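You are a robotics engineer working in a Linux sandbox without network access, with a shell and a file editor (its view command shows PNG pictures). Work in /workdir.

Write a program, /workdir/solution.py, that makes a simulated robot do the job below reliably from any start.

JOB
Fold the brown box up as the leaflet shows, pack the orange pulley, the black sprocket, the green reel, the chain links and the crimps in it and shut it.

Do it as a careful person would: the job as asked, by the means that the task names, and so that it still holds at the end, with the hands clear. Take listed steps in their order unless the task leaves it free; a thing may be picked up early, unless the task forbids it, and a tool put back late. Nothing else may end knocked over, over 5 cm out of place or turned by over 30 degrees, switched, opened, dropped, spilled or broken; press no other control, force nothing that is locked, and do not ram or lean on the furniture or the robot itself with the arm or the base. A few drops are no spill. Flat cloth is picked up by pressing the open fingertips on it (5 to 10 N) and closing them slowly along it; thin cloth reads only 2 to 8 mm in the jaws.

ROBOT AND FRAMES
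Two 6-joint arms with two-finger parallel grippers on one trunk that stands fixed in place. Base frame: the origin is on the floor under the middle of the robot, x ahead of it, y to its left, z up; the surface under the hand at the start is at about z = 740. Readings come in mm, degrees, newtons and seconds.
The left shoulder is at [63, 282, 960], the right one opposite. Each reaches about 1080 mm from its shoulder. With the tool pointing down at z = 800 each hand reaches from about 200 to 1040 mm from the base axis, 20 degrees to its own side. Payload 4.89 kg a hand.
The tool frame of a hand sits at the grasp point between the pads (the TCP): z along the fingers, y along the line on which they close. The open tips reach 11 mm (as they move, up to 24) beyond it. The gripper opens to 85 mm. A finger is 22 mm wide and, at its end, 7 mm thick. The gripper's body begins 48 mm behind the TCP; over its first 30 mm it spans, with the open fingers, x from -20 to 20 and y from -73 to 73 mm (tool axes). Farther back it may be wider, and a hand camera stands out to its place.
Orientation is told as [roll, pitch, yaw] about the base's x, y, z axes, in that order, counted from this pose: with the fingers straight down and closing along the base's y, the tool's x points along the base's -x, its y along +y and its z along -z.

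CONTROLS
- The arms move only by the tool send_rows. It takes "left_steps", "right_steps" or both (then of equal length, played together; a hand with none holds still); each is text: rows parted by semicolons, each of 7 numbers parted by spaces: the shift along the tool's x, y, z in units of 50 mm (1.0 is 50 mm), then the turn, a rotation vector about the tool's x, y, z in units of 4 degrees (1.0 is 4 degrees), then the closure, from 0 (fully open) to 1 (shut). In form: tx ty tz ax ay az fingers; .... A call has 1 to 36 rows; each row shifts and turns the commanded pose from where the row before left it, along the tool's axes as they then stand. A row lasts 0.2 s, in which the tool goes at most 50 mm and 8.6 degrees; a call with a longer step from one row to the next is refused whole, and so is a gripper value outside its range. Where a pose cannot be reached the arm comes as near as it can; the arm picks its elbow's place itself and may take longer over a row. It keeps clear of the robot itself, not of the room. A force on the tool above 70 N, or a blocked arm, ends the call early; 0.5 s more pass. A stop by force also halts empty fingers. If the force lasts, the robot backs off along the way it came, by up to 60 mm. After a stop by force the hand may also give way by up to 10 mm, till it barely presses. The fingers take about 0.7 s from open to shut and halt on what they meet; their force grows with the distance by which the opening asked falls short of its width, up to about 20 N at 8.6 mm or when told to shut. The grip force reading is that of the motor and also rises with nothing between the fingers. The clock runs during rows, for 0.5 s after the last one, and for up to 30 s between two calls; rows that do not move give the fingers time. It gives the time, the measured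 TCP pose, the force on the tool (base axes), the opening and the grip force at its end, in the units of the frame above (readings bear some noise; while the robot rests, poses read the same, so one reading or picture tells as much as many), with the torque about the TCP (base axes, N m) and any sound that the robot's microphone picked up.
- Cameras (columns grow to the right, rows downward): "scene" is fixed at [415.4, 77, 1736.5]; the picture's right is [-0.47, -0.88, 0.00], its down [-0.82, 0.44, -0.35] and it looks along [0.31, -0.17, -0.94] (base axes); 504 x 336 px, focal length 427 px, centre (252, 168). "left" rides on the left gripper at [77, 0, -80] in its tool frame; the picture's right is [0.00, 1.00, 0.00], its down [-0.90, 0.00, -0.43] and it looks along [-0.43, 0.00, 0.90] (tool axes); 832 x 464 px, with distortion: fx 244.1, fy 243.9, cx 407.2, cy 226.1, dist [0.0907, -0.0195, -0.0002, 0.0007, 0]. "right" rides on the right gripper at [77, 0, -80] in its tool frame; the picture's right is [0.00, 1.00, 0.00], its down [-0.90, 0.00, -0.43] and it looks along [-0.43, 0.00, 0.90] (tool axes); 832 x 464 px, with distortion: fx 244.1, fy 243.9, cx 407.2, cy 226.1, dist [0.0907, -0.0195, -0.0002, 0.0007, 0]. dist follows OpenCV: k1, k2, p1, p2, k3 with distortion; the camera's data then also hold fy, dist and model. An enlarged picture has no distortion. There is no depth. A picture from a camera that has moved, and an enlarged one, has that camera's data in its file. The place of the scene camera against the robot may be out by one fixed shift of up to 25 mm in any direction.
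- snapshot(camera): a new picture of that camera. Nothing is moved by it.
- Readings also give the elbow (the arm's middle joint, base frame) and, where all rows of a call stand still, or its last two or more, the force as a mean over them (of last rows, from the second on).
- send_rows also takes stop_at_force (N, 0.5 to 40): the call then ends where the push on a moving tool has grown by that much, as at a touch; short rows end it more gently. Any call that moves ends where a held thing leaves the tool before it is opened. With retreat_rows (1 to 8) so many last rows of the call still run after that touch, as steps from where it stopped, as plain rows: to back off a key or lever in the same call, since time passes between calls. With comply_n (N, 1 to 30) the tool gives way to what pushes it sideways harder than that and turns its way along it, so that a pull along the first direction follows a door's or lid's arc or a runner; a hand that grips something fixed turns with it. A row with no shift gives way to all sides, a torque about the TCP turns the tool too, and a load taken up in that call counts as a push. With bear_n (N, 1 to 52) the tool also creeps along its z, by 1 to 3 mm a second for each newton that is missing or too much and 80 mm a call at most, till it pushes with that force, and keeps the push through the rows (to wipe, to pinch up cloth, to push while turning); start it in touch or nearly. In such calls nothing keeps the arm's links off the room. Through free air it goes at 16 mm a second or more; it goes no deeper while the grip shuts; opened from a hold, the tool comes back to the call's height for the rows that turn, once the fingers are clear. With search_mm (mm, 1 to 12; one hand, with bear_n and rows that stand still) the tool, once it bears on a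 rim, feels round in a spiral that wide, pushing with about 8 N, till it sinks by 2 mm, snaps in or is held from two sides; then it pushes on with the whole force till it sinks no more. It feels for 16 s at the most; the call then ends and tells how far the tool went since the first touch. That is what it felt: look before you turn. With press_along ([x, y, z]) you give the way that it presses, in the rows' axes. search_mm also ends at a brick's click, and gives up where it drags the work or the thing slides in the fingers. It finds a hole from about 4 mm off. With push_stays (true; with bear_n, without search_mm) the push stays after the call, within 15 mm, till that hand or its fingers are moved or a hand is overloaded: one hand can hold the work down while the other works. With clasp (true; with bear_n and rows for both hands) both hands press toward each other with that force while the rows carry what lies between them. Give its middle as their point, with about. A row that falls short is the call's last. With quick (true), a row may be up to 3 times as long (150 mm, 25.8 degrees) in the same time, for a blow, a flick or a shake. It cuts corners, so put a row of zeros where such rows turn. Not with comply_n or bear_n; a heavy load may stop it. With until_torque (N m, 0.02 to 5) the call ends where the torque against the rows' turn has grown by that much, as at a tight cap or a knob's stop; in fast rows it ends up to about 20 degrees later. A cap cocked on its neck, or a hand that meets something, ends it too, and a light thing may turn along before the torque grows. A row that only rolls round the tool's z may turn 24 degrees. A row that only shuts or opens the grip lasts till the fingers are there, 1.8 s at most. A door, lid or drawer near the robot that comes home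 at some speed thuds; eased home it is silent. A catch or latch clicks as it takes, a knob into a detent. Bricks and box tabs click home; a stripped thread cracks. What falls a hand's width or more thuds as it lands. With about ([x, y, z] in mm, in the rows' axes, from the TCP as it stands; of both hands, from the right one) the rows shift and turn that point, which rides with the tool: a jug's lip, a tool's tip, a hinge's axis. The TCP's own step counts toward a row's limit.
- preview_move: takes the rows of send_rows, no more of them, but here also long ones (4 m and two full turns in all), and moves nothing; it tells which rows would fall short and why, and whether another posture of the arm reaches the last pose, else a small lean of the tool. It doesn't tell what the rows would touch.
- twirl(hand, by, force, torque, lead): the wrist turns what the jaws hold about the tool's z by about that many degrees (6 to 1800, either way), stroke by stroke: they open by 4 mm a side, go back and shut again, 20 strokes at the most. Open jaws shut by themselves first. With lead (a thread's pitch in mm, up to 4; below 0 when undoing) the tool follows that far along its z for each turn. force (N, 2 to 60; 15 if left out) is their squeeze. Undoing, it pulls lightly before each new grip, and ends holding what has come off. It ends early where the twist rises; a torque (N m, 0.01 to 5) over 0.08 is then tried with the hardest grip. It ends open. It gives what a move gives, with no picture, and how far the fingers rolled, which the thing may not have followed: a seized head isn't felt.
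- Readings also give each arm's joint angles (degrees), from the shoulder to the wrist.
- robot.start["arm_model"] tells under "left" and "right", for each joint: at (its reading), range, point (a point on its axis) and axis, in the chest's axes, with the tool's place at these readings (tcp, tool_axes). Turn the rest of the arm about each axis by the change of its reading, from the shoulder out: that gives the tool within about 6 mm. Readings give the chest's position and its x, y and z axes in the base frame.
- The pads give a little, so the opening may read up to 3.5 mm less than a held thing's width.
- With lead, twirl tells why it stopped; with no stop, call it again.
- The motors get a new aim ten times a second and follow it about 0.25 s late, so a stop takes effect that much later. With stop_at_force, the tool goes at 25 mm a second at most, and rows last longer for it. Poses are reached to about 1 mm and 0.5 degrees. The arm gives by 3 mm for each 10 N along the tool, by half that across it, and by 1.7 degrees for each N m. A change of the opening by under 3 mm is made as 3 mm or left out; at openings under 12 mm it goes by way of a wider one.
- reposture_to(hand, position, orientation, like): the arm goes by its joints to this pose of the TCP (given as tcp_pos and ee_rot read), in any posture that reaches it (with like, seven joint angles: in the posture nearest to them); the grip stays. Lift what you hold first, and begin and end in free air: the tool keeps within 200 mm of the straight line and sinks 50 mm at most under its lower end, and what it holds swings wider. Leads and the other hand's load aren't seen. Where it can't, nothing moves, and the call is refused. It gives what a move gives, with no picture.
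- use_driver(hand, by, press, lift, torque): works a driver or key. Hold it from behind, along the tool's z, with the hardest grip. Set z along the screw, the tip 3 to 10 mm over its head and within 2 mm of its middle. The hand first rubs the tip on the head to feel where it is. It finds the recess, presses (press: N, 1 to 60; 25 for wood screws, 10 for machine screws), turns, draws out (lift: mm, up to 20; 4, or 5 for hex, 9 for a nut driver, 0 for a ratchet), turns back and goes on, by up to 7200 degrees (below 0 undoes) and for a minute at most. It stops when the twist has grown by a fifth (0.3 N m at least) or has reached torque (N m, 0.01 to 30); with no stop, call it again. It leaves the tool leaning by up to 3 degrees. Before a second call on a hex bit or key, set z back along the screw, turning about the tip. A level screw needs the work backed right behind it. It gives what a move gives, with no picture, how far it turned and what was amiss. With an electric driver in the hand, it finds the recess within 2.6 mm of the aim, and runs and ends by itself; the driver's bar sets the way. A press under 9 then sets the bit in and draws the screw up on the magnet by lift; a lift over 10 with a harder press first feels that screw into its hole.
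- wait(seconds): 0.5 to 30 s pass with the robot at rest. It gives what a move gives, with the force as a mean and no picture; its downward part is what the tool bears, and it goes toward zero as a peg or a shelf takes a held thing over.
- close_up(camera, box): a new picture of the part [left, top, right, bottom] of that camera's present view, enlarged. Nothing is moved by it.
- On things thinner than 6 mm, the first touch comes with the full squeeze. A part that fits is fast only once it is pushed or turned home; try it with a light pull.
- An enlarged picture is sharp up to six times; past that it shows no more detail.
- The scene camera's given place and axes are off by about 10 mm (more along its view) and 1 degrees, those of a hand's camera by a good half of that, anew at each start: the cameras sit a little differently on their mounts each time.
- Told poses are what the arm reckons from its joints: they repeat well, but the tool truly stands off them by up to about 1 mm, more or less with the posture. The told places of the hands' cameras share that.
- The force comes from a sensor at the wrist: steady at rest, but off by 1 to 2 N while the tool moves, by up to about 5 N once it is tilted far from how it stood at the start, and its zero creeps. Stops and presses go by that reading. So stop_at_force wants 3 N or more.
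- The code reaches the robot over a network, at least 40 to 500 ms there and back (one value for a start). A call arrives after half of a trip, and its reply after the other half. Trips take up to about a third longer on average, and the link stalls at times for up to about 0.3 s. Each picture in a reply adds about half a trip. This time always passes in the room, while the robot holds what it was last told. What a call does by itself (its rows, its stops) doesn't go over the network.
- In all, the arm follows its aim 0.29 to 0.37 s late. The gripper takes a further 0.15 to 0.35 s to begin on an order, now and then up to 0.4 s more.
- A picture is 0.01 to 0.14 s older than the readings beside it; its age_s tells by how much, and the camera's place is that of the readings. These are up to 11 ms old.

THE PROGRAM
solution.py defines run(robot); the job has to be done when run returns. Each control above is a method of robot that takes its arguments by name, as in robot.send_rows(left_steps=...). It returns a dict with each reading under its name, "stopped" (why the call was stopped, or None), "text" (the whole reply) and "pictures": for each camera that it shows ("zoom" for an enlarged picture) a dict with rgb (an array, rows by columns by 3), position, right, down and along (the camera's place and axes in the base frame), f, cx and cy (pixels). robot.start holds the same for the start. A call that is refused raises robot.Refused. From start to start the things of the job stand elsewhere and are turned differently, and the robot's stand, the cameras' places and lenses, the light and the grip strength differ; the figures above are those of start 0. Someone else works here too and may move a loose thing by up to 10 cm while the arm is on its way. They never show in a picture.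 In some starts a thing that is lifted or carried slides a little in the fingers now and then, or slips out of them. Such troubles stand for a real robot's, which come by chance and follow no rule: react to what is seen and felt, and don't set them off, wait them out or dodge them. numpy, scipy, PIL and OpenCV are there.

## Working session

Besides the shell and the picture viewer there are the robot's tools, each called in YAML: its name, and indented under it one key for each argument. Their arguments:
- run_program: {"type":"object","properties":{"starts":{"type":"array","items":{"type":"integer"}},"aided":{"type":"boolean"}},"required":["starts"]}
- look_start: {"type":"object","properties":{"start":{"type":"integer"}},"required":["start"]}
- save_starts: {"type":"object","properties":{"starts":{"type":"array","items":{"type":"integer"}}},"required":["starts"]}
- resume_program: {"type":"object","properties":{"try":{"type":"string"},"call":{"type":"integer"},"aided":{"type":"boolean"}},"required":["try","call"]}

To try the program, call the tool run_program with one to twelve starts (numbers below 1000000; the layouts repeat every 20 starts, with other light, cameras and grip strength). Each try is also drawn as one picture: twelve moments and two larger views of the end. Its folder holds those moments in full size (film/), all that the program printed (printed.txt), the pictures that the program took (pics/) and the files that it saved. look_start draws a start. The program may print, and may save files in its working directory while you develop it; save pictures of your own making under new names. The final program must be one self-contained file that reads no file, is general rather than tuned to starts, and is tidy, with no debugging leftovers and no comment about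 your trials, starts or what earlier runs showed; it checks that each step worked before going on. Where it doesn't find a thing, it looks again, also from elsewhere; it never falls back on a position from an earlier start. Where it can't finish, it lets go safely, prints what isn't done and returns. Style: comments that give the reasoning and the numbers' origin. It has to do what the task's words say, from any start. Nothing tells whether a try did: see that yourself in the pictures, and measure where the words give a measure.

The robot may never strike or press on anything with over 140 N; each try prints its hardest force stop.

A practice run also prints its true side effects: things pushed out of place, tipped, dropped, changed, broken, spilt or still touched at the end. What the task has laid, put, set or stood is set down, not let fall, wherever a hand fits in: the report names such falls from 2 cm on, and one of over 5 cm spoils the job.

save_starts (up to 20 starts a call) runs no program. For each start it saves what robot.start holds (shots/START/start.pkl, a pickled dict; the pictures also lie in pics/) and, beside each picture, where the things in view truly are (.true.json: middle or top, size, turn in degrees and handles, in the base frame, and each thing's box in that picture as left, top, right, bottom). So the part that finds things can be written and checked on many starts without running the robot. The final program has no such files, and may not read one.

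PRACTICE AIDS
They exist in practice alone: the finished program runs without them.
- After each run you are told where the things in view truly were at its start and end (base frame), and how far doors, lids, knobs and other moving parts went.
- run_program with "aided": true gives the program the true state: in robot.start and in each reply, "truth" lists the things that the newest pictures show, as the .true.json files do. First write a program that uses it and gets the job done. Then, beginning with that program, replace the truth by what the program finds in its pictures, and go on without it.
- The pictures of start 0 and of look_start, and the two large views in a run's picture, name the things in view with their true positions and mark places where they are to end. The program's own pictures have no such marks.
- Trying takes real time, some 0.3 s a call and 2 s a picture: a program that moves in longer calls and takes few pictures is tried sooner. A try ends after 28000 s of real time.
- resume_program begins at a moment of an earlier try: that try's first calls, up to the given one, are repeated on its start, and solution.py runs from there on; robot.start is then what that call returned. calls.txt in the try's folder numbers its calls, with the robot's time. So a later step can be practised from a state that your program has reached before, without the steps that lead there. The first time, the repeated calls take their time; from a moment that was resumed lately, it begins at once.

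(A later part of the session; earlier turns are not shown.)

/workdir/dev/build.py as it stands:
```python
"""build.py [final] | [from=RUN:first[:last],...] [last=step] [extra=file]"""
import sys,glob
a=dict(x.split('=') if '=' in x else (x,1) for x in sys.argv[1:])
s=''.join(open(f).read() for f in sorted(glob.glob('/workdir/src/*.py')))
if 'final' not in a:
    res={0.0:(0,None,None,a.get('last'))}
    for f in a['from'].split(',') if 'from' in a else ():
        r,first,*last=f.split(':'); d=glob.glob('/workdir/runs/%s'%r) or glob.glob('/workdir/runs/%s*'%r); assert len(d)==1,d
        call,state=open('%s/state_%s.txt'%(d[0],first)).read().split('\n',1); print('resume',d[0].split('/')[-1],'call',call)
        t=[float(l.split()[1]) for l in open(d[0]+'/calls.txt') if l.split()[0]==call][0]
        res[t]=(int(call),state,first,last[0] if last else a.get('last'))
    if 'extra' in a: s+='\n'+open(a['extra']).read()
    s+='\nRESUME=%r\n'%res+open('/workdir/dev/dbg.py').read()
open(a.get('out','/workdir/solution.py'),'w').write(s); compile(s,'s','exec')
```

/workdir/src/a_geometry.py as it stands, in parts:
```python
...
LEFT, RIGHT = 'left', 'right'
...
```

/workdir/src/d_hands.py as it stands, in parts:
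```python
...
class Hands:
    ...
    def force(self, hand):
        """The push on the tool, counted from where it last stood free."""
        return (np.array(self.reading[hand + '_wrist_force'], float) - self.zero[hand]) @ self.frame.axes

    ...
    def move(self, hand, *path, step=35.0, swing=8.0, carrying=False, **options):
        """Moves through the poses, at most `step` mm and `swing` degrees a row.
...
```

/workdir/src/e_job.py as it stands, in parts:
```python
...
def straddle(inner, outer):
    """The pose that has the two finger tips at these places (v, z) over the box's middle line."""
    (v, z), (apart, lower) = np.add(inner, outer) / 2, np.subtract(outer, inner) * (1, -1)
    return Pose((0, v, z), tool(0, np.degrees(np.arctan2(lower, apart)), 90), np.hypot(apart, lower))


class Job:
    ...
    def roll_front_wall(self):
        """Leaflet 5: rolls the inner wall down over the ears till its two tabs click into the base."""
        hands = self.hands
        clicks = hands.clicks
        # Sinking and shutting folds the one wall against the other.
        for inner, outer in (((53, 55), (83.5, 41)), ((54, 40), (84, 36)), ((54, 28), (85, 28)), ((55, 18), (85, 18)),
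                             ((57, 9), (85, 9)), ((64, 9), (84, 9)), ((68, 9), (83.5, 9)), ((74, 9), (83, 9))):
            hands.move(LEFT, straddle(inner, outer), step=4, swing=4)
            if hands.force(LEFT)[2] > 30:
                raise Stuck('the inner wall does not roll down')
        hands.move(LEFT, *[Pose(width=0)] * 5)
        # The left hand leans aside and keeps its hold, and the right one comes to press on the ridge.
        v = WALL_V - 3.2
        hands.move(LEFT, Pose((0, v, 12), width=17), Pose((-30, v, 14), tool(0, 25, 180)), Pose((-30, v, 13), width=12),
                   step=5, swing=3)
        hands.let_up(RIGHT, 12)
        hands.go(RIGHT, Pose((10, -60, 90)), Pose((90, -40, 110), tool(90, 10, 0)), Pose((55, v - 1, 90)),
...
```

```bash
cd /workdir; for r in 053_start21 053_start25; do echo == $r; awk '$1>=104' runs/$r/trace.txt | cut -c1-230 | grep -v '^$' | head -60; done
```

```text
== 053_start21
104 t252 fold_ears:1071 fold_ear:1064 | l tip [88.9 51.9 18.3] aim [88.  51.5 18. ] F [-0.4  1.2 -0.3] w 15.5 g 0 ffe=164 fs=83 
105 t254 fold_ears:1071 fold_ear:1065 | l tip [91.7 51.5 85. ] aim [91.  51.5 85. ] F [-0.6  0.7 -0.6] w 41.5 g 0 ffe=89 fs=76 
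106 t256 gauge:856 look:843 | l tip [ -0.  129.6 149.7] aim [ -0. 130. 150.] F [1.  0.3 0.4] w 0.0 g 26  
108 t259 fold_ears:1071 fold_ear:1054 | l tip [-132.7  120.5   19. ] aim [-132.   119.5   18. ] F [-0.9 -0.7  0.5] w 0.0 g 25  
109 t263 fold_ears:1071 fold_ear:1055 | l tip [-69.7  98.7  17.4] aim [-69.   98.7  18. ] F [ 0.1  1.8 -0.7] w 0.0 g 26 nfe=68 ns=89 
110 t267 fold_ears:1071 fold_ear:1062 | l tip [-87.1  64.   18. ] aim [-86.9  64.3  18. ] F [ 0.7  1.3 -1.4] w 28.5 g 0 nfe=142 ns=76 
111 t269 fold_ears:1071 fold_ear:1064 | l tip [-88.7  51.1  18.1] aim [-88.   51.5  18. ] F [0.4 0.7 0.3] w 16.1 g 0 nfe=166 ns=81 
112 t271 fold_ears:1071 fold_ear:1065 | l tip [-91.6  51.4  85.3] aim [-91.   51.5  85. ] F [ 0.6  0.2 -0.8] w 41.5 g 0 nfe=88 ns=74 
113 t273 gauge:856 look:843 | l tip [ -0.2 129.7 150.2] aim [ -0. 130. 150.] F [-0.3 -0.5  0. ] w 0.0 g 27  
115 t277 raise_front_wall:1093 | l tip [ -0.1 199.8  99.9] aim [  0. 200. 100.] F [0.1 1.  0.9] w 0.0 g 27  
116 t279 lift_edge:987 feel_table:975 | l tip [  0.1 199.1   6.1] aim [  0.  198.9   6. ] F [0.3 0.  0.2] w 0.0 g 27  
117 t281 lift_edge:987 feel_table:976 | l tip [  0.2 199.1  -0.8] aim [  0.  198.9  -3. ] F [-0.4  0.9  1.1] w 0.0 g 26  ['stopped in row 5 (left hand): the force on the tool changed ']
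118 t283 raise_front_wall:1097 lift_edge:989 | l tip [  0.4 186.3  -0.6] aim [ -0.  180.9  -0.8] F [-1.7 15.2  2.9] w 0.0 g 26  
119 t288 raise_front_wall:1097 lift_edge:990 | l tip [  1.1 172.2  33.1] aim [  0.  167.4  30.1] F [-2.1 13.7  7.3] w 0.0 g 26 iw=20 ridge=24 
120 t290 raise_front_wall:1097 lift_edge:994 | l tip [  0.4 198.6   0.1] aim [  0.  198.9   0.2] F [0.2 0.  0.2] w 0.0 g 26 iw=5 ridge=7 
121 t292 raise_front_wall:1099 | l tip [  0.1 191.7   1.3] aim [  0.  182.9   0.2] F [ 0.3 23.1  4.3] w 0.0 g 27  
122 t300 raise_front_wall:1100 | l tip [  0.3 136.4  67.8] aim [ -0.  135.   67.4] F [0.6 3.3 0.5] w 0.0 g 27 iw=20 ridge=40 fw=30 
123 t302 raise_front_wall:1100 | l tip [  0.3 128.6  71.3] aim [ -0.  126.6  71.1] F [-0.7  2.9  0.5] w 0.0 g 26 ridge=41 fw=35 
124 t304 raise_front_wall:1102 | l tip [ 0.2 89.7 66.9] aim [ 0. 89. 67.] F [0.8 2.6 1.2] w 0.0 g 26 ridge=68 fw=48 
125 t306 raise_front_wall:1108 | l tip [ -0.4 118.6  67.3] aim [  0.  117.7  67. ] F [-0.8  1.4  0.6] w 55.5 g 0 iw=17 ridge=70 
126 t309 raise_front_wall:1109 | l tip [ -0.3 110.3  47.5] aim [ -0. 109.  47.] F [ 1.   1.4 -0.3] w 56.1 g 0  
127 t313 raise_front_wall:1110 | l tip [ 0.1 69.6 56. ] aim [-0. 69. 56.] F [-0.7  0.8 -2.2] w 40.9 g 2 ridge=52 iw=12 fw=83 nfe=96 ffe=94 
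128 t315 roll_front_wall:1120 | l tip [ 0.1 68.8 50.9] aim [ 0.  68.2 48. ] F [-1.8 -1.   5. ] w 34.1 g 4 ridge=67 iw=16 nfe=104 ffe=102 ns=80 
129 t317 roll_front_wall:1120 | l tip [ 0.3 68.3 43.2] aim [-0. 69. 38.] F [-2.5 -0.5  9.4] w 31.3 g 4 ridge=86 iw=19 fw=85 ns=92 
130 t318 roll_front_wall:1120 | l tip [ 0.2 67.4 43.6] aim [-0.  69.5 28. ] F [-5.8 -0.2 28.6] w 34.1 g 13 ridge=84 iw=23 
131 t320 roll_front_wall:1120 | l tip [ 0.2 66.5 41.6] aim [-0. 70. 18.] F [-8.1 -2.7 43.8] w 36.0 g 18 ridge=79 iw=33 
132 t320 withdraw:1432 | l tip [ 0.2 66.2 39.4] aim [ 0.2 66.5  3. ] F [-2.   2.3  3.9] w 30.1 g 5 ridge=56 iw=66 fw=90 ffe=93 ['stopped in row 1 (left hand): the force on the tool changed ']
133 t322 withdraw:1433 release:777 | l tip [ 1.  66.  38.4] aim [ 0.2 66.2 39.4] F [0.7 0.4 1. ] w 40.3 g 1 ridge=61 iw=58 fw=86 nfe=91 ffe=89 ns=87 
134 t326 withdraw:1434 let_up:769 | l tip [  1.8  65.3 184.8] aim [  1.  66. 185.] F [-0.7  0.1 -0.9] w 40.3 g 0 ns=83 fs=83 nfe=88 fw=49 iw=39 
135 t331 withdraw:1434 let_up:769 | r tip [ -0.  -26.9 165.1] aim [  1.1 -31.9 185. ] F [-0.1 -0.8 -0.1] w 0.0 g 24 ridge=46 
== 053_start25
104 t283 fold_ears:1071 fold_ear:1065 | l tip [-89.7  52.2  84.4] aim [-91.   51.5  85. ] F [-0.5 -0.8  0.3] w 42.1 g 0 nfe=88 ns=74 
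105 t285 gauge:856 look:843 | l tip [ -0.1 129.7 149.8] aim [  0. 130. 150.] F [-0.4  0.9 -0.4] w 0.0 g 18  
107 t289 raise_front_wall:1093 | l tip [  0.8 200.   99.5] aim [ -0. 200. 100.] F [ 0.7 -1.2  1. ] w 0.0 g 19  
108 t292 lift_edge:987 feel_table:975 | l tip [ -0.8 198.5   6.4] aim [  0.  198.9   6. ] F [-0.2  0.1  0.2] w 0.0 g 18  
109 t294 lift_edge:987 feel_table:976 | l tip [  0.1 198.5  -0.5] aim [  0.  198.9  -3. ] F [-0.1  1.4  1.3] w 0.0 g 18  ['stopped in row 5 (left hand): the force on the tool changed ']
110 t296 raise_front_wall:1097 lift_edge:989 | l tip [ -0.8 185.7  -0.6] aim [  0.  180.9  -0.5] F [-1.9 13.5  3.3] w 0.0 g 18  
111 t301 raise_front_wall:1097 lift_edge:990 | l tip [ -0.3 172.5  32. ] aim [  0.  167.4  30.4] F [-0.8 13.6  5.7] w 0.0 g 19 iw=18 ridge=24 
112 t304 raise_front_wall:1097 lift_edge:994 | l tip [ -0.4 199.8   0.5] aim [  0.  198.9   0.5] F [-0.4 -0.3 -0.3] w 0.0 g 19 iw=4 ridge=7 
113 t306 raise_front_wall:1099 | l tip [  0.6 190.9   1. ] aim [ -0.  182.9   0.5] F [-0.4 23.2  4.3] w 0.0 g 18  
114 t314 raise_front_wall:1100 | l tip [  0.6 135.4  68.1] aim [  0.  135.   67.7] F [1.2 3.3 1.1] w 0.0 g 19 iw=17 ridge=44 fw=28 
115 t316 raise_front_wall:1100 | l tip [  0.4 127.1  71.8] aim [ -0.  126.6  71.4] F [1.  3.3 0.6] w 0.0 g 18 ridge=46 fw=33 
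116 t318 raise_front_wall:1102 | l tip [ 0.3 89.3 67.6] aim [-0. 89. 67.] F [1.1 3.3 2.1] w 0.0 g 18 ridge=72 fw=46 
117 t321 raise_front_wall:1108 | l tip [  0.1 118.   67.3] aim [  0.  117.3  67. ] F [-0.8  1.2  2.2] w 56.6 g 0 iw=14 ridge=75 
118 t324 raise_front_wall:1109 | l tip [  0.1 110.1  48. ] aim [ -0. 109.  47.] F [-0.2  2.8  0.6] w 56.9 g 0  
119 t327 raise_front_wall:1110 | l tip [ 0.  69.6 56.5] aim [ 0. 69. 56.] F [1.2 4.8 0.8] w 41.0 g 1 ridge=55 iw=10 fw=82 nfe=95 ffe=94 
120 t330 roll_front_wall:1120 | l tip [ 0.2 68.1 50.6] aim [-0.  68.2 48. ] F [0.4 2.5 1.6] w 34.3 g 2 ridge=71 iw=13 fw=83 nfe=105 ffe=104 ns=80 ['stopped in row 6 (left hand): the held thing left the tool; ']
121 t331 roll_front_wall:1120 | l tip [ 0.2 68.4 50.6] aim [-0.  68.2 48. ] F [-0.1  1.2  4.5] w 34.7 g 2  
122 t333 roll_front_wall:1120 | l tip [ 0.2 67.6 43.6] aim [ 0. 69. 38.] F [-0.3  0.5 10. ] w 31.6 g 4 ridge=89 iw=16 nfe=107 ffe=106 ns=92 
123 t335 roll_front_wall:1120 | l tip [ 0.1 65.8 43.7] aim [ 0.  69.5 28. ] F [-5.3 -0.3 28.1] w 37.4 g 15 iw=19 
124 t337 roll_front_wall:1120 | l tip [ 0.  63.6 33. ] aim [-0. 70. 18.] F [ -2.6 -12.6  20.1] w 53.8 g 14 iw=34 ridge=81 fw=80 nfe=99 ffe=98 
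125 t340 roll_front_wall:1120 | l tip [ 0.5 70.4 16.3] aim [-0. 71.  9.] F [0.7 0.1 6.9] w 55.8 g 5 iw=28 fw=76 ridge=84 nfe=89 ffe=89 
126 t341 roll_front_wall:1120 | l tip [ 0.3 72.7 15.6] aim [ 0. 74.  9.] F [ 1.2 -2.4  5.2] w 53.8 g 4 iw=27 fw=74 ns=90 
127 t342 roll_front_wall:1120 | l tip [ 0.1 74.6 15.7] aim [-0.  75.8  9. ] F [ 0.1 -1.5  3.7] w 53.8 g 3 fw=72 
128 t343 roll_front_wall:1120 | l tip [ 0.3 77.8 15.6] aim [-0.  78.5  9. ] F [ 0.1 -1.3  4.2] w 53.4 g 4 fw=68 
129 t350 roll_front_wall:1123 | l tip [ 0.4 78.2 15.5] aim [-0.  78.5  9. ] F [-1.3  0.7  6. ] w 53.4 g 3  
130 t353 roll_front_wall:1126 | l tip [-14.1  78.   19.8] aim [-30.   78.3  13. ] F [0.  1.7 2.5] w 46.4 g 2 iw=23 fw=73 ['stopped in row 6 (left hand): the held thing left the tool; ']
131 t355 roll_front_wall:1126 | l tip [-28.9  77.9  20.1] aim [-30.   78.3  13. ] F [0.2 2.6 3.3] w 49.5 g 2 ridge=86 fw=72 fs=90 ['stopped in row 6 (left hand): the held thing left the tool; ']
132 t356 roll_front_wall:1126 | l tip [-29.3  78.5  20. ] aim [-30.   78.3  13. ] F [5.5 1.7 8.8] w 49.5 g 3  
133 t359 roll_front_wall:1128 let_up:769 | r tip [ -2.9 -28.8  23.1] aim [  1.1 -32.   41.4] F [-0.2 -0.2 -0.1] w 0.0 g 18 iw=25 
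134 t364 roll_front_wall:1129 | r tip [55.9 77.6 63.3] aim [55.  77.3 64. ] F [-0.5  2.4 -1.9] w 0.0 g 18  
135 t367 roll_front_wall:1131 | r tip [54.7 77.1 51.5] aim [55.  77.3 45. ] F [ 0.1 -0.6  1. ] w 0.0 g 18  ['stopped in row 10 (right hand): the force on the tool change']
136 t371 roll_front_wall:1135 bear:760 | r tip [54.8 77.7 50. ] aim [54.7 77.1 51.5] F [-5.1 -2.5 19.8] w 0.0 g 17 ridge=90 iw=20 
137 t378 roll_front_wall:1138 | l tip [-30.   78.1  20.7] aim [-30.   78.3  13. ] F [0.8 3.7 3. ] w 49.5 g 3  
138 t385 roll_front_wall:1138 | l tip [-30.3  78.2  21.8] aim [-30.   78.3  13. ] F [-1.6  4.2  5.8] w 48.8 g 3  
139 t389 roll_front_wall:1135 bear:760 | r tip [55.5 78.1 49.9] aim [54.8 77.7 50. ] F [-5.6 -2.  29.9] w 0.0 g 14  
140 t396 roll_front_wall:1138 | l tip [-29.9  78.3  21.8] aim [-30.   78.3  13. ] F [0.8 4.2 5.4] w 48.8 g 3 fw=70 
141 t403 roll_front_wall:1138 | l tip [-30.2  78.5  22.7] aim [-30.   78.3  13. ] F [-0.2  5.9  7.6] w 48.4 g 4  
142 t407 roll_front_wall:1135 bear:760 | r tip [56.2 78.4 49.8] aim [55.5 78.1 49.9] F [-7.7 -2.7 38.9] w 0.0 g 13  
143 t414 roll_front_wall:1138 | l tip [-29.8  78.4  22.7] aim [-30.   78.3  13. ] F [0.5 6.1 7.4] w 48.4 g 3  
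144 t422 roll_front_wall:1138 | l tip [-29.3  78.6  23. ] aim [-30.   78.3  13. ] F [-0.5  5.8  6.9] w 48.4 g 3  
145 t425 roll_front_wall:1135 bear:760 | r tip [56.9 78.2 49.5] aim [56.2 78.4 49.8] F [-8.6 -2.1 49.2] w 0.0 g 13  
146 t432 roll_front_wall:1138 | l tip [-28.9  78.7  22.9] aim [-30.   78.3  13. ] F [1.4 5.6 6.2] w 48.4 g 4  
147 t440 roll_front_wall:1138 | l tip [-28.8  78.8  23.3] aim [-30.   78.3  13. ] F [3.6 5.4 7.8] w 47.6 g 4  
148 t442 withdraw:1432 | l tip [-29.4  78.3  22.5] aim [-28.8  78.8   3. ] F [-0.   3.1  3.3] w 48.8 g 4  ['stopped in row 4 (left hand): the force on the tool changed ']
149 t444 withdraw:1433 release:777 | l tip [-31.2  78.2  24.9] aim [-29.4  78.3  22.5] F [-0.9  4.   4. ] w 65.9 g 1  
150 t447 withdraw:1434 let_up:769 | l tip [-30.9  77.5 131.1] aim [-30.4  78.2 183.4] F [0.4 2.4 0.3] w 59.3 g 0  ['left hand out of reach, approached as far as the arm can: ro']
151 t451 withdraw:1434 let_up:769 | r tip [ 56.2  77.7 162.7] aim [ 57.7  78.6 185. ] F [-0.2 -0.3 -0.7] w 0.0 g 18 iw=15 ridge=53 nfe=88 fw=48 ns=82 fs=83 
```

```bash
cd /workdir; for r in 053_start23 053_start27 053_start28 ; do echo == $r; grep -E 'raise_front_wall:11(02|08|09|10)|roll_front_wall' runs/$r/trace.txt | cut -c1-200 | head -24; done; ls runs
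```

```text
== 053_start23
117 t312 raise_front_wall:1102 | l tip [ 1.2 89.7 67.3] aim [ 0. 89. 67.] F [0.5 2.8 2.2] w 0.0 g 25 iw=76 fw=52 
118 t314 raise_front_wall:1108 | l tip [  1.  117.7  67.9] aim [ -0.  117.7  67. ] F [-1.1  1.3  2.1] w 56.8 g 0 ridge=11 
119 t317 raise_front_wall:1109 | l tip [  1.4 109.6  48.4] aim [  0. 109.  47.] F [2.3 1.3 1.2] w 56.8 g 0 iw=80 
120 t321 raise_front_wall:1110 | l tip [ 0.6 69.6 56.7] aim [ 0. 69. 56.] F [ 2.8  1.3 -1. ] w 39.6 g 2 ridge=5 iw=63 fw=85 
121 t324 roll_front_wall:1120 | l tip [ 1.2 67.4 54. ] aim [ 0.  68.2 48. ] F [ 1.7 -2.   9.9] w 34.8 g 4 iw=76 fw=88 nfe=95 ffe=93 
122 t326 roll_front_wall:1120 | l tip [ 1.4 65.1 49.6] aim [ 0. 69. 38.] F [-1.3 -6.4 18.1] w 32.4 g 6 ridge=9 iw=88 fw=91 nfe=100 ffe=96 ns=80 fs=80 
123 t328 roll_front_wall:1120 | l tip [ 1.9 67.6 36. ] aim [-0.  69.5 28. ] F [-0.6 -2.1 12.3] w 31.6 g 2 ridge=16 iw=113 nfe=90 ffe=90 ns=84 fs=83 
124 t330 roll_front_wall:1120 | l tip [ 1.7 67.9 27.5] aim [-0. 70. 18.] F [-0.8 -2.9 15.6] w 30.0 g 4 ridge=30 iw=115 ns=85 fs=85 
125 t332 roll_front_wall:1120 | l tip [ 1.3 69.8 11.7] aim [ 0. 71.  9.] F [ 0.7 -2.4  3.2] w 28.0 g 1 iw=121 ridge=35 
126 t334 roll_front_wall:1120 | l tip [ 1.5 73.6 10.7] aim [-0. 74.  9.] F [-0.4 -1.6  1.8] w 30.0 g 1 ridge=38 ns=87 fs=87 ['stopped in row 1 (left hand): the held thing left the tool; ']
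127 t336 roll_front_wall:1120 | l tip [ 1.3 73.6  8.8] aim [ 0.  75.8  9. ] F [ 3.5 -6.8 -0.3] w 16.0 g 7 iw=124 ridge=45 
128 t337 roll_front_wall:1120 | l tip [ 0.1 76.4  7.9] aim [-0.  78.5  9. ] F [ 1.3 -1.5 -0.2] w 10.8 g 4 iw=121 ridge=57 ['stopped in row 1 (left hand): the held thing left the tool; ']
129 t340 roll_front_wall:1123 | l tip [ 0.2 76.9  7.7] aim [ 0.1 76.4  7.9] F [-0.2 -1.4  0.1] w 9.2 g 23 ridge=58 
130 t344 roll_front_wall:1126 | l tip [-29.5  77.5  14.5] aim [-30.   78.3  13. ] F [ 2.7 -2.5  1.3] w 12.4 g 3 ridge=55 
131 t346 roll_front_wall:1128 let_up:769 | r tip [ -2.4 -29.9  23.7] aim [  1.6 -32.2  41.2] F [-0.4 -0.1 -0.7] w 0.0 g 23  
132 t351 roll_front_wall:1129 | r tip [55.3 77.8 63.6] aim [55.  77.3 64. ] F [2.1 1.8 0. ] w 0.0 g 23  
133 t354 roll_front_wall:1131 | r tip [55.5 77.9 54.5] aim [55.  77.3 45. ] F [ 0.7 -0.1  1.1] w 0.0 g 23  ['stopped in row 8 (right hand): the force on the tool changed']
134 t357 roll_front_wall:1135 bear:760 | r tip [55.6 77.7 52.6] aim [55.5 77.9 54.5] F [-4.8 -2.3 19.2] w 0.0 g 21 iw=108 ridge=68 
135 t360 roll_front_wall:1138 | l tip [-29.2  78.8  13.1] aim [-30.   78.3  13. ] F [3.1 2.2 0.4] w 9.2 g 28 ridge=72 
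136 t363 roll_front_wall:1138 | l tip [-30.1  78.8  13.7] aim [-30.   78.3  13. ] F [1.3 1.6 0.2] w 14.4 g 0 iw=98 ridge=81 ns=89 fs=89 ['heard: click, click']
137 t365 roll_front_wall:1141 | l tip [-31.   78.8  14. ] aim [-30.   78.3  13. ] F [1.3 1.3 0.2] w 30.4 g 0  
138 t368 roll_front_wall:1142 let_up:769 | r tip [ 55.4  78.2 106.9] aim [ 56.6  77.8 116.4] F [ 0.1  0.1 -0.7] w 0.0 g 23  
139 t372 roll_front_wall:1148 | r tip [  -9.4 -200.4  201.1] aim [ -10. -200.  200.] F [0.2 0.2 0.5] w 0.0 g 23  
140 t375 roll_front_wall:1149 | l tip [-29.9  78.7 111.3] aim [-30.   78.3 110. ] F [ 1.1  1.7 -0.4] w 30.4 g 0  
== 053_start27
117 t293 raise_front_wall:1102 | l tip [-0.  89.2 67.5] aim [-0. 89. 67.] F [0.5 2.1 2. ] w 0.0 g 16 iw=77 fw=52 
118 t295 raise_front_wall:1108 | l tip [ -0.1 116.9  67.7] aim [ -0.  117.2  67. ] F [-0.4  0.4  2.2] w 57.3 g 0 ridge=11 
119 t298 raise_front_wall:1109 | l tip [ -0.1 109.5  47.6] aim [  0. 109.  47.] F [-0.4  2.2  1.3] w 57.3 g 0 iw=81 
120 t301 raise_front_wall:1110 | l tip [-0.4 69.3 56.4] aim [ 0. 69. 56.] F [ 1.5  2.7 -0.4] w 40.0 g 2 ridge=6 iw=64 fw=84 
121 t304 roll_front_wall:1120 | l tip [-0.1 67.2 53.2] aim [ 0.  68.2 48. ] F [-0.5 -1.2  9.7] w 36.0 g 4 iw=76 fw=89 nfe=94 ffe=94 fs=76 
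122 t306 roll_front_wall:1120 | l tip [-0.3 68.5 39.4] aim [ 0. 69. 38.] F [-1.3 -0.9  4.6] w 31.2 g 1 ridge=11 iw=109 nfe=89 ffe=89 fs=83 
123 t308 roll_front_wall:1120 | l tip [-0.2 65.9 31.7] aim [-0.  69.5 28. ] F [ 0.9 -9.8  4.5] w 33.6 g 5 ridge=14 iw=116 
124 t309 roll_front_wall:1120 | l tip [ 0.3 67.  24.9] aim [ 0. 70. 18.] F [ 1.2 -5.5 13.1] w 32.8 g 4 ridge=22 fs=85 
125 t311 roll_front_wall:1120 | l tip [-0.1 67.6 14.3] aim [-0. 71.  9.] F [ 0.2 -6.4  8.3] w 30.4 g 4 ridge=33 
126 t312 roll_front_wall:1120 | l tip [-0.6 71.3  9.4] aim [ 0. 74.  9.] F [ 0.7 -7.  -1.2] w 21.6 g 3 iw=122 fw=90 ridge=40 fs=87 
127 t314 roll_front_wall:1120 | l tip [-0.8 73.6  8.7] aim [-0.  75.8  9. ] F [-0.  -6.9 -2.3] w 17.2 g 3 ridge=45 
128 t315 roll_front_wall:1120 | l tip [-1.  75.8  8.2] aim [-0.  78.5  9. ] F [-1.1 -8.2  0.5] w 11.2 g 5 ridge=54 
129 t318 roll_front_wall:1123 | l tip [-0.9 77.   8.2] aim [-0.  78.5  9. ] F [-0.5 -6.1 -0.1] w 9.2 g 20 iw=121 ridge=58 
130 t321 roll_front_wall:1126 | l tip [-29.6  76.7  14.2] aim [-30.   78.3  13. ] F [-0.1 -6.9  0. ] w 13.2 g 2 ridge=53 ns=88 
131 t324 roll_front_wall:1128 let_up:769 | r tip [ -2.  -28.7  24.8] aim [  1.  -31.1  41.7] F [-0.1  0.8 -1.2] w 0.0 g 16  
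132 t329 roll_front_wall:1129 | r tip [55.8 76.7 64.5] aim [55.  77.3 64. ] F [ 0.4  0.3 -0.1] w 0.0 g 16  
133 t331 roll_front_wall:1131 | r tip [56.2 77.5 55.1] aim [55.  77.3 45. ] F [-0.1  0.1  1.3] w 0.0 g 16  ['stopped in row 8 (right hand): the force on the tool changed']
134 t335 roll_front_wall:1135 bear:760 | r tip [56.4 77.3 53.3] aim [56.2 77.5 55.1] F [-4.5 -2.5 19.2] w 0.0 g 9 iw=110 ridge=65 
135 t337 roll_front_wall:1138 | l tip [-29.6  79.   12.1] aim [-30.   78.3  13. ] F [ 0.9 -0.1 -0.6] w 9.2 g 16 iw=112 ridge=68 
136 t339 roll_front_wall:1138 | l tip [-30.1  77.7  12.8] aim [-30.   78.3  13. ] F [-1.8 -4.2  0.5] w 14.8 g 1 iw=100 ridge=72 
137 t343 roll_front_wall:1135 bear:760 | r tip [57.  77.8 52.5] aim [56.4 77.3 53.3] F [-4.6 -2.  29.8] w 0.0 g 10  
138 t345 roll_front_wall:1138 | l tip [-30.4  79.8  12.6] aim [-30.   78.3  13. ] F [-2.5  0.9  2. ] w 10.4 g 20 iw=109 ridge=70 
139 t348 roll_front_wall:1138 | l tip [-29.8  78.6  12.5] aim [-30.   78.3  13. ] F [-0.9 -2.9 -0.6] w 14.4 g 0 iw=94 ridge=85 fs=89 ['heard: click, click']
140 t350 roll_front_wall:1141 | l tip [-29.9  78.4  12.8] aim [-30.   78.3  13. ] F [-1.1 -3.  -0.6] w 30.4 g 0  
== 053_start28
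124 t302 raise_front_wall:1102 | l tip [ 0.3 89.3 67.8] aim [ 0. 89. 67.] F [-1.   2.8  2.5] w 0.0 g 31 iw=60 ridge=29 fw=51 
125 t305 raise_front_wall:1108 | l tip [  0.5 118.2  68.3] aim [  0.  117.3  67. ] F [-0.1  1.4  3. ] w 56.4 g 0 ridge=28 
126 t307 raise_front_wall:1109 | l tip [  0.6 110.6  48. ] aim [ -0. 109.  47.] F [0.6 2.1 2. ] w 56.8 g 0 iw=64 fw=49 
127 t311 raise_front_wall:1110 | l tip [ 0.4 69.7 55.4] aim [-0. 69. 56.] F [ 0.3  3.3 -0.8] w 33.2 g 6 ridge=18 iw=49 fw=88 nfe=95 ffe=94 
128 t314 roll_front_wall:1120 | l tip [ 0.6 67.6 52.4] aim [ 0.  68.2 48. ] F [-1.4 -1.5  9.5] w 34.4 g 4 ridge=20 iw=62 nfe=99 ffe=98 ns=77 
129 t316 roll_front_wall:1120 | l tip [ 0.6 65.6 48.6] aim [-0. 69. 38.] F [-3.1 -5.4 18.6] w 31.2 g 6 ridge=22 iw=77 fw=92 nfe=103 ffe=102 ns=82 
130 t318 roll_front_wall:1120 | l tip [ 0.9 69.1 30. ] aim [-0.  69.5 28. ] F [ 0.2 -1.4  4.4] w 31.2 g 1 ridge=30 iw=108 fw=89 nfe=89 ffe=89 ns=85 
131 t320 roll_front_wall:1120 | l tip [ 0.7 68.5 22.5] aim [-0. 70. 18.] F [ 0.6 -3.1  7. ] w 31.2 g 2 iw=112 ridge=33 
132 t321 roll_front_wall:1120 | l tip [ 0.8 69.5 13.2] aim [-0. 71.  9.] F [ 1.2 -4.8  6.5] w 29.2 g 3 iw=115 ridge=39 
133 t323 roll_front_wall:1120 | l tip [ 0.5 73.   8.8] aim [ 0. 74.  9.] F [ 1.2 -4.5 -0.8] w 20.8 g 2 iw=122 ridge=44 ns=87 
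134 t324 roll_front_wall:1120 | l tip [ 0.1 74.7  8.8] aim [-0.  75.8  9. ] F [ 0.8 -5.5 -2.4] w 16.4 g 3 iw=123 fw=90 ridge=47 
135 t326 roll_front_wall:1120 | l tip [-0.1 76.7  7.8] aim [ 0.  78.5  9. ] F [ 0.2 -7.  -0.1] w 10.0 g 4 iw=122 ridge=56 
136 t328 roll_front_wall:1123 | l tip [-0.1 77.2  7.7] aim [ 0.  78.5  9. ] F [ 1.2 -7.4  0. ] w 9.2 g 33 ridge=58 
137 t332 roll_front_wall:1126 | l tip [-29.5  77.7  13.5] aim [-30.   78.3  13. ] F [ 2.2 -4.7 -1.5] w 12.0 g 2 ridge=55 fs=88 
138 t334 roll_front_wall:1128 let_up:769 | r tip [ -2.  -28.8  23.9] aim [  1.3 -30.5  41.4] F [0.  0.3 0. ] w 0.0 g 29 iw=120 
139 t339 roll_front_wall:1129 | r tip [55.7 77.7 63. ] aim [55.  77.3 64. ] F [-0.2  0.3  0.8] w 0.0 g 28  
140 t341 roll_front_wall:1131 | r tip [55.7 77.7 54.5] aim [55.  77.3 45. ] F [-0.4  0.8  1. ] w 0.0 g 29  ['stopped in row 7 (right hand): the force on the tool changed']
141 t345 roll_front_wall:1135 bear:760 | r tip [55.8 77.5 52.3] aim [55.7 77.7 54.5] F [-5.1 -1.1 19.2] w 0.0 g 29 iw=106 ridge=70 
142 t347 roll_front_wall:1138 | l tip [-29.   79.2  12.6] aim [-30.   78.3  13. ] F [ 2.7  0.8 -0.8] w 9.2 g 34 iw=108 ridge=72 
143 t349 roll_front_wall:1138 | l tip [-29.5  79.   12.9] aim [-30.   78.3  13. ] F [ 0.3 -0.3 -1. ] w 14.0 g 0 iw=98 ridge=81 ns=89 ['heard: click, click']
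144 t351 roll_front_wall:1141 | l tip [-30.3  79.1  12.8] aim [-30.   78.3  13. ] F [ 0.3 -0.  -0.8] w 30.0 g 0  
145 t353 roll_front_wall:1142 let_up:769 | r tip [ 55.3  77.9 107. ] aim [ 56.5  77.9 116.4] F [-0.1 -0.1 -0.7] w 0.0 g 29  
146 t358 roll_front_wall:1148 | r tip [  -9.5 -200.2  200.8] aim [ -10. -200.  200.] F [-0.5  0.4 -0.1] w 0.0 g 29  
147 t361 roll_front_wall:1149 | l tip [-30.4  79.6 111.2] aim [-30.   78.3 110. ] F [ 0.5 -0.2 -1.5] w 30.0 g 0  
002_start0
003_start3
004_start3
005_start3
006_start3
007_start3
008_start3
009_start3
010_start3
011_start3
012_start3
013_start3
014_start3
015_start3
016_start3
017_start3
018_start2
019_start2
020_start2
021_start2
022_start2
023_start2
024_start2
025_start2
026_start2
027_start2
028_start2
029_start2
030_start2
031_start2
032_start2
033_start2
034_start102
034_start107
034_start110
034_start113
034_start114
034_start120
035_start2
036_start2
037_start2
038_start2
039_start14
039_start2
039_start7
040_start14
040_start2
040_start7
041_start14
042_start7
043_start2
044_start2
045_start14
046_start2
047_start2
048_start2
049_start2
050_start2
051_start2
052_start2
053_start21
053_start23
053_start25
053_start27
053_start28
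053_start34
```

```bash
cd /workdir; for r in 053_start21 ; do echo == $r; awk '$1>=40 && $1<=104' runs/$r/trace.txt | cut -c1-200 | sed 's/aim \[[^]]*\]//' ; done; for r in 053_start2[3578]; do echo $r; awk '$1<=118' $r/trace.txt 2>/dev/null; done; for r in runs/053_start2[3578]; do echo $r; awk '$1<=112' $r/trace.txt | grep -oE ' (ns|fs|nfe|ffe)=[0-9-]+' | tr -d '\n'; echo; done
```

```text
== 053_start21
40 t83 slide_to:941 drag:914 | r tip [-30.8 -36.    2.7]  F [4.5 0.2 9.8] w 86.5 g 2  
41 t85 drag:917 let_up:769 | r tip [ -2.7 -36.   62.5]  F [ 0.3  0.5 -0.5] w 85.2 g 0  
42 t87 slide_to:938 look:843 | r tip [ -9.2 -34.8 200.3]  F [-0.1 -0.4 -0.2] w 85.2 g 0  
44 t91 fold_sides:1035 | r tip [   0.3 -120.2  160.3]  F [-0.2  0.6  1. ] w 0.0 g 27  
45 t94 fold_sides:1036 | l tip [  0.3  80.  120.2]  F [ 0.1 -0.9 -0.8] w 0.0 g 26  
46 t95 fold_sides:1037 hold_down:956 | l tip [-0.5 20.9 77.5]  F [-0.2  0.3  0.4] w 0.0 g 26  
47 t96 hold_down:957 look:843 | r tip [   0.1 -120.1  160.2]  F [ 0.6  0.  -0.8] w 0.0 g 26  
49 t98 fold_sides:1037 hold_down:958 | l tip [ 0.7 22.5 77.8]  F [ 0.4 -0.3 -0.1] w 0.0 g 26  
50 t102 fold_sides:1037 hold_down:959 | l tip [-0.  22.4  9.9]  F [-0.2  0.3  0. ] w 0.0 g 26  
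51 t105 hold_down:960 bear:760 | l tip [-0.  22.3  4.1]  F [-9.9  6.3 49.4] w 0.0 g 26  
52 t107 hold_down:961 look:843 | r tip [  -0.4 -119.1  159.9]  F [-0.5 -0.2  0.3] w 0.0 g 26  
54 t110 fold_sides:1039 fold_up:1016 | r tip [-153.   -19.4   90.6]  F [-0.4 -0.5  0.2] w 0.0 g 26  
55 t112 lift_edge:987 feel_table:975 | r tip [-153.9  -20.2    5.5]  F [ 0.  -0.4  0.1] w 0.0 g 27  
56 t114 lift_edge:987 feel_table:976 | r tip [-152.7  -20.3   -2.8]  F [-0.4  0.8  0.3] w 0.0 g 27  
57 t116 crease:1004 lift_edge:989 | r tip [-140.4  -20.6   -2.9]  F [-14.9  -0.8   2.4] w 0.0 g 27  
58 t120 crease:1004 lift_edge:990 | r tip [-126.8  -21.3   28.6]  F [-15.   -2.7   6.4] w 0.0 g 27 ns=42 
59 t123 crease:1004 lift_edge:994 | r tip [-153.4  -20.3   -1.7]  F [-0.3 -0.  -0.2] w 0.0 g 27 ns=17 
60 t129 fold_up:1017 crease:1010 | r tip [-64.1 -20.   24.6]  F [-4.   1.2  8.7] w 0.0 g 27 ns=139 nbe=-7 nfe=-7 
61 t137 fold_up:1017 crease:1011 | l tip [ 2.8 22.2  4.1]  F [-1.1  2.1 47.6] w 0.0 g 26 r tip [-63.5 -20.   24.1] aim [-64.3 -20.   21.8] F [-2.7  0.7  7.4] w 0.0 g 26 nbe=-10 nfe
62 t140 fold_up:1017 crease:1012 | r tip [-96.5 -20.   87. ]  F [ 0.1  0.3 -0.5] w 0.0 g 26 ns=82 nfe=-0 nbe=-1 
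63 t142 gauge:856 look:843 | r tip [   0.5 -119.7  159.7]  F [-0.4 -0.   0.2] w 0.0 g 27  
65 t145 fold_sides:1039 fold_up:1016 | r tip [153.6 -19.5  90.4]  F [ 0.1 -0.2  0.4] w 0.0 g 27  
66 t147 lift_edge:987 feel_table:975 | r tip [153.6 -20.3   6.6]  F [ 0.5 -0.3 -0.5] w 0.0 g 27  
67 t149 lift_edge:987 feel_table:976 | r tip [153.4 -20.4  -0.5]  F [-0.3  1.3  1.3] w 0.0 g 26  ['stopped in row 5 (right hand): the force on the tool changed']
68 t151 crease:1004 lift_edge:989 | r tip [141.4 -19.6   1.9]  F [17.   2.   0.2] w 0.0 g 26 fs=2 
69 t156 crease:1004 lift_edge:990 | r tip [126.6 -20.   34.1]  F [10.5  0.7  5.5] w 0.0 g 26 fs=46 
70 t158 crease:1004 lift_edge:994 | r tip [153.9 -19.8   0.7]  F [0.2 0.9 0.4] w 0.0 g 27 fs=19 
71 t164 fold_up:1017 crease:1010 | r tip [ 67.3 -20.9  26. ]  F [ 4.1 -2.5  7.9] w 0.0 g 26 fs=138 fbe=-6 ffe=-6 
72 t173 fold_up:1017 crease:1011 | l tip [-0.7 22.3  4.1]  F [-2.   1.6 47.7] w 0.0 g 26 r tip [ 66.5 -20.7  25. ] aim [ 64.3 -20.   21.8] F [ 3.1 -2.2  7.1] w 0.0 g 27 fbe=-11 ffe
73 t176 fold_up:1017 crease:1012 | r tip [ 96.7 -19.9  87.2]  F [-0.2 -1.  -0.5] w 0.0 g 26 fs=82 ffe=-1 fbe=-1 
74 t178 gauge:856 look:843 | r tip [  -0.2 -119.9  160.4]  F [0.5 0.  0.3] w 0.0 g 26  
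76 t181 fold_ears:1071 fold_ear:1054 | r tip [ 131.9 -120.7   18.2]  F [-1.1  0.7  0.6] w 0.0 g 27  
77 t185 fold_ears:1071 fold_ear:1055 | r tip [ 69.5 -98.6  17.5]  F [ 2.  -1.8  0.2] w 0.0 g 26 fbe=73 fs=90 
78 t188 fold_ears:1071 fold_ear:1062 | r tip [ 87.7 -64.8  18. ]  F [ 0.2 -1.6 -0.5] w 28.5 g 0 fbe=144 fs=77 
79 t190 fold_ears:1071 fold_ear:1064 | r tip [ 87.9 -53.7  17.6]  F [-1.9 -7.8  0.4] w 8.4 g 4 fbe=172 fs=88 
80 t193 fold_ears:1071 fold_ear:1065 | r tip [ 90.9 -51.5  85. ]  F [ 0.8 -0.2 -0.9] w 41.9 g 0 fbe=93 fs=76 
81 t195 gauge:856 look:843 | r tip [   0.7 -120.   160.5]  F [ 0.1 -0.1 -0.4] w 0.0 g 26  
83 t199 fold_ears:1071 fold_ear:1054 | r tip [-132.5 -119.1   17.9]  F [ 0.1 -0.1  1.3] w 0.0 g 27  
84 t203 fold_ears:1071 fold_ear:1055 | r tip [-68.8 -99.   18.4]  F [-0.6 -1.5 -0.9] w 0.0 g 27 nbe=73 ns=89 
85 t206 fold_ears:1071 fold_ear:1062 | r tip [-85.6 -65.1  18.4]  F [-0.1 -1.2 -1.2] w 28.8 g 0 nbe=141 ns=78 
86 t208 fold_ears:1071 fold_ear:1064 | r tip [-86.8 -53.1  18.3]  F [ 1.4 -4.6  0.8] w 8.1 g 4 nbe=172 ns=89 
87 t211 fold_ears:1071 fold_ear:1065 | r tip [-91.  -51.7  85.9]  F [-0.2 -0.  -1.1] w 41.9 g 0 nbe=93 ns=75 
88 t212 gauge:856 look:843 | r tip [   0.3 -120.5  159.9]  F [-0.1  0.5  0.2] w 0.0 g 24  
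90 t215 fold_front_ears:1084 let_up:769 | l tip [-3.2 22.8 17.1]  F [-0.1  0.4  0. ] w 0.0 g 26  
91 t220 fold_front_ears:1085 | l tip [ -0.2 130.  150.4]  F [0.5 0.8 0.3] w 0.0 g 26  
92 t225 fold_front_ears:1086 | r tip [  0.1 -89.4 120.5]  F [-0.   1.2  0.9] w 0.0 g 24  
93 t227 fold_front_ears:1087 hold_down:956 | r tip [ -0.6 -30.2  77.5]  F [0.6 0.1 0.6] w 0.0 g 24  
94 t228 hold_down:957 look:843 | l tip [ -0.1 130.2 150.4]  F [-0.1 -0.3  0.1] w 0.0 g 26  
96 t230 fold_front_ears:1087 hold_down:958 | r tip [  0.3 -29.9  78.1]  F [-0.   0.5 -0.3] w 0.0 g 23  
97 t233 fold_front_ears:1087 hold_down:959 | r tip [  0.  -29.6   9.5]  F [ 0.2 -0.3  0.9] w 0.0 g 23  
98 t237 hold_down:960 bear:760 | r tip [  0.4 -29.8   4.5]  F [-9.7  2.1 46. ] w 0.0 g 24  
99 t239 hold_down:961 look:843 | l tip [  0.2 129.9 149.8]  F [-0.4 -0.   0. ] w 0.0 g 27  
101 t242 fold_ears:1071 fold_ear:1054 | l tip [131.6 119.7  17.3]  F [ 0.1 -0.7  0.3] w 0.0 g 27  
102 t246 fold_ears:1071 fold_ear:1055 | l tip [69.1 98.4 17.9]  F [0.3 1.8 0.2] w 0.0 g 26 ffe=70 fs=88 
103 t250 fold_ears:1071 fold_ear:1062 | l tip [87.3 64.5 18.6]  F [-0.4  1.8 -0.3] w 28.5 g 0 ffe=140 fs=77 
104 t252 fold_ears:1071 fold_ear:1064 | l tip [88.9 51.9 18.3]  F [-0.4  1.2 -0.3] w 15.5 g 0 ffe=164 fs=83 
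053_start2[3578]
runs/053_start23
 ns=44 ns=18 ns=137 nfe=-4 nfe=-7 ns=82 nfe=-1 fs=2 fs=46 fs=19 fs=139 ffe=-7 ffe=-11 fs=83 ffe=-1 fs=90 fs=78 fs=89 fs=76 ns=90 ns=78 ns=89 ns=74 ffe=71 fs=88 ffe=140 fs=78 ffe=163 fs=84 ffe=88 fs=75 nfe=70 ns=88 nfe=141 ns=77 nfe=165 ns=83 nfe=91 ns=74
runs/053_start25
 ns=41 ns=17 ns=138 nfe=-6 nfe=-9 ns=82 nfe=-0 fs=2 fs=46 fs=19 fs=138 ffe=-6 ffe=-11 fs=83 ffe=-1 fs=90 fs=77 fs=88 fs=76 ns=91 ns=78 ns=90 ns=75 ffe=68 fs=88 ffe=139 fs=77 ffe=164 fs=83 ffe=88 fs=74 nfe=67 ns=87 nfe=138 ns=77 nfe=163 ns=83 nfe=88 ns=74
runs/053_start27
 ns=41 ns=17 ns=139 nfe=-8 nfe=-12 ns=83 nfe=-0 fs=2 fs=46 fs=19 fs=138 ffe=-6 ffe=-11 fs=82 ffe=-1 fs=90 fs=77 fs=88 fs=75 ns=90 ns=78 ns=90 ns=76 ffe=70 fs=87 ffe=141 fs=76 ffe=165 fs=82 ffe=88 fs=74 nfe=71 ns=88 nfe=140 ns=78 nfe=165 ns=84 nfe=89 ns=75
runs/053_start28
 ns=45 ns=18 ns=137 nfe=-4 nfe=-8 ns=82 nfe=-1 fs=2 fs=46 fs=19 fs=138 ffe=-6 ffe=-11 fs=82 ffe=-1 fs=91 fs=77 fs=89 fs=76 ns=90 ns=78 ns=90 ns=75 ffe=70 fs=88 ffe=140 fs=78 ffe=164 fs=84 ffe=87 fs=74 nfe=72 ns=88 nfe=141 ns=77 nfe=166 ns=83 nfe=88 ns=74
```

```bash
cd /workdir; cp -r src src_v1; python3 - <<'E'
import re
p='src/e_job.py'; s=open(p).read()
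old=s[s.index("        for inner, outer in (((53, 55)"):s.index("            hands.move(LEFT, straddle(inner, outer), step=4, swing=4)\n")]
new="""        for inner, outer in (((46, 63), (83.5, 42)), ((41, 53), (83.5, 40)), ((41, 44), (84, 36)), ((44, 35), (84, 32)),
                             ((49, 26), (84.5, 26)), ((55, 18), (85, 18)),
                             ((57, 9), (85, 9)), ((64, 9), (84, 9)), ((68, 9), (83.5, 9)), ((74, 9), (83, 9))):
"""
s=s.replace(old,new)
s=s.replace("if hands.force(LEFT)[2] > 30:","if hands.force(LEFT)[2] > 35:")
open(p,'w').write(s)
E
python3 dev/build.py from=053_start21:roll_front_wall,053_start25:roll_front_wall,053_start23:roll_front_wall,053_start27:roll_front_wall,053_start28:roll_front_wall last=roll_front_wall
```

```text
resume 053_start21 call 127
resume 053_start25 call 119
resume 053_start23 call 120
resume 053_start27 call 120
resume 053_start28 call 127
```

resume_program:
  try: "053_start21"
  call: 127
  aided: true

```text
start 21: the program ran to its end; ended at 362 s after 24 calls; force stops 0; side effects: none; picture: runs/054_start21/film.png
truly, at the start (base frame, mm): brown box middle [740.0, -181.0, 741.0], turned 167.0 degrees; orange pulley middle [665.0, 170.0, 758.0], turned -90.0 degrees; brown box inside top [740.0, -182.0, 743.0], turned 167.0 degrees; black sprocket middle [705.0, 90.0, 758.0], turned -90.0 degrees; green reel middle [750.0, 170.0, 759.0], turned -90.0 degrees; chain links middle [795.0, 90.0, 759.0], turned -90.0 degrees; crimps middle [840.0, 170.0, 759.0], turned -90.0 degrees; brown box right side middle [630.0, -155.0, 741.0], turned to 0.0 degrees (shut 90.0, open 0.0); brown box right front ear middle [655.0, -51.0, 741.0], turned to -0.0 degrees (shut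 90.0, open 0.0); brown box right back ear middle [606.0, -258.0, 741.0], turned to 0.0 degrees (shut 90.0, open 0.0); brown box front wall middle [764.0, -78.0, 741.0], turned to -0.0 degrees (shut 90.0, open 0.0); brown box back wall middle [716.0, -284.0, 741.0], turned to -0.0 degrees (shut 90.0, open 0.0); brown box right lid wing middle [592.0, -361.0, 741.0], turned to 0.0 degrees (shut 90.0, open 0.0); brown box wall top middle [771.0, -51.0, 741.0], turned to -0.0 degrees (shut 90.0, open 0.0); brown box inner wall middle [777.0, -25.0, 741.0], turned to 0.0 degrees (shut 90.0, open 0.0); goods board middle [750.0, 130.0, 745.0], turned -90.0 degrees
truly, at the end (base frame, mm): brown box middle [629.0, -170.0, 742.0], turned 179.0 degrees; orange pulley middle [665.0, 170.0, 758.0], turned -90.0 degrees; brown box inside top [629.0, -172.0, 743.0], turned 179.0 degrees; black sprocket middle [705.0, 90.0, 758.0], turned -90.0 degrees; green reel middle [750.0, 170.0, 759.0], turned -90.0 degrees; chain links middle [795.0, 90.0, 759.0], turned -90.0 degrees; crimps middle [840.0, 170.0, 759.0], turned -90.0 degrees; brown box lid middle [626.0, -377.0, 742.0], turned to -0.0 degrees (shut 90.0, open 0.0); brown box right back ear middle [565.0, -246.0, 766.0], turned to 92.7 degrees (shut 90.0, open 0.0); brown box left back ear middle [690.0, -248.0, 766.0], turned to 93.1 degrees (shut 90.0, open 0.0); brown box back wall middle [627.0, -276.0, 742.0], turned to 0.0 degrees (shut 90.0, open 0.0); brown box right lid wing middle [523.0, -378.0, 741.0], turned to -0.1 degrees (shut 90.0, open 0.0); brown box lid flap middle [624.0, -472.0, 742.0], turned to 0.1 degrees (shut 90.0, open 0.0); brown box left lid wing middle [729.0, -381.0, 742.0], turned to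 0.0 degrees (shut 90.0, open 0.0); brown box wall top middle [630.0, -92.0, 790.0], turned to 80.5 degrees (shut 90.0, open 0.0); brown box right front ear middle [570.0, -91.0, 766.0], turned to 89.6 degrees (shut 90.0, open 0.0)
truly, parts that move: brown box right side turns from 90 (shut) to 0 (open) degrees: 0 at the start, -0.2 to 139.5 on the way, 89.1 at the end; brown box right front ear turns from 90 (shut) to 0 (open) degrees: -0 at the start, -10.5 to 165.5 on the way, 89.6 at the end; brown box right back ear turns from 90 (shut) to 0 (open) degrees: 0 at the start, -10.4 to 172 on the way, 92.7 at the end; brown box front wall turns from 90 (shut) to 0 (open) degrees: -0 at the start, -0 to 92.3 on the way, 89.5 at the end; brown box back wall turns from 90 (shut) to 0 (open) degrees: -0 at the start, -0 to 0.2 on the way, 0 at the end; brown box right lid wing turns from 90 (shut) to 0 (open) degrees: 0 at the start, -0.7 to 0 on the way, -0.1 at the end; brown box wall top turns from 90 (shut) to 0 (open) degrees: -0 at the start, -0 to 96.9 on the way, 80.5 at the end; brown box inner wall turns from 90 (shut) to 0 (open) degrees: 0 at the start, 0 to 109.7 on the way, 98.5 at the end
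== roll_front_wall call 127 t 0
   > 138 ['roll_front_wall:1124'] stopped in row 1 (left hand): the held thing left the tool; the commanded pose is now the 
   > 143 ['roll_front_wall:1132'] heard: click, click
== next fold_lid_flaps call 148
The box is folded, packed and shut.
  151 end [ 629.3 -169.5   -0.6] err [0.7 0.6 0.2] nbe 86/93 fbe 90/93 ridge 82/80 nfe 90/90
calls 151 t 361.5 cpu 0
```

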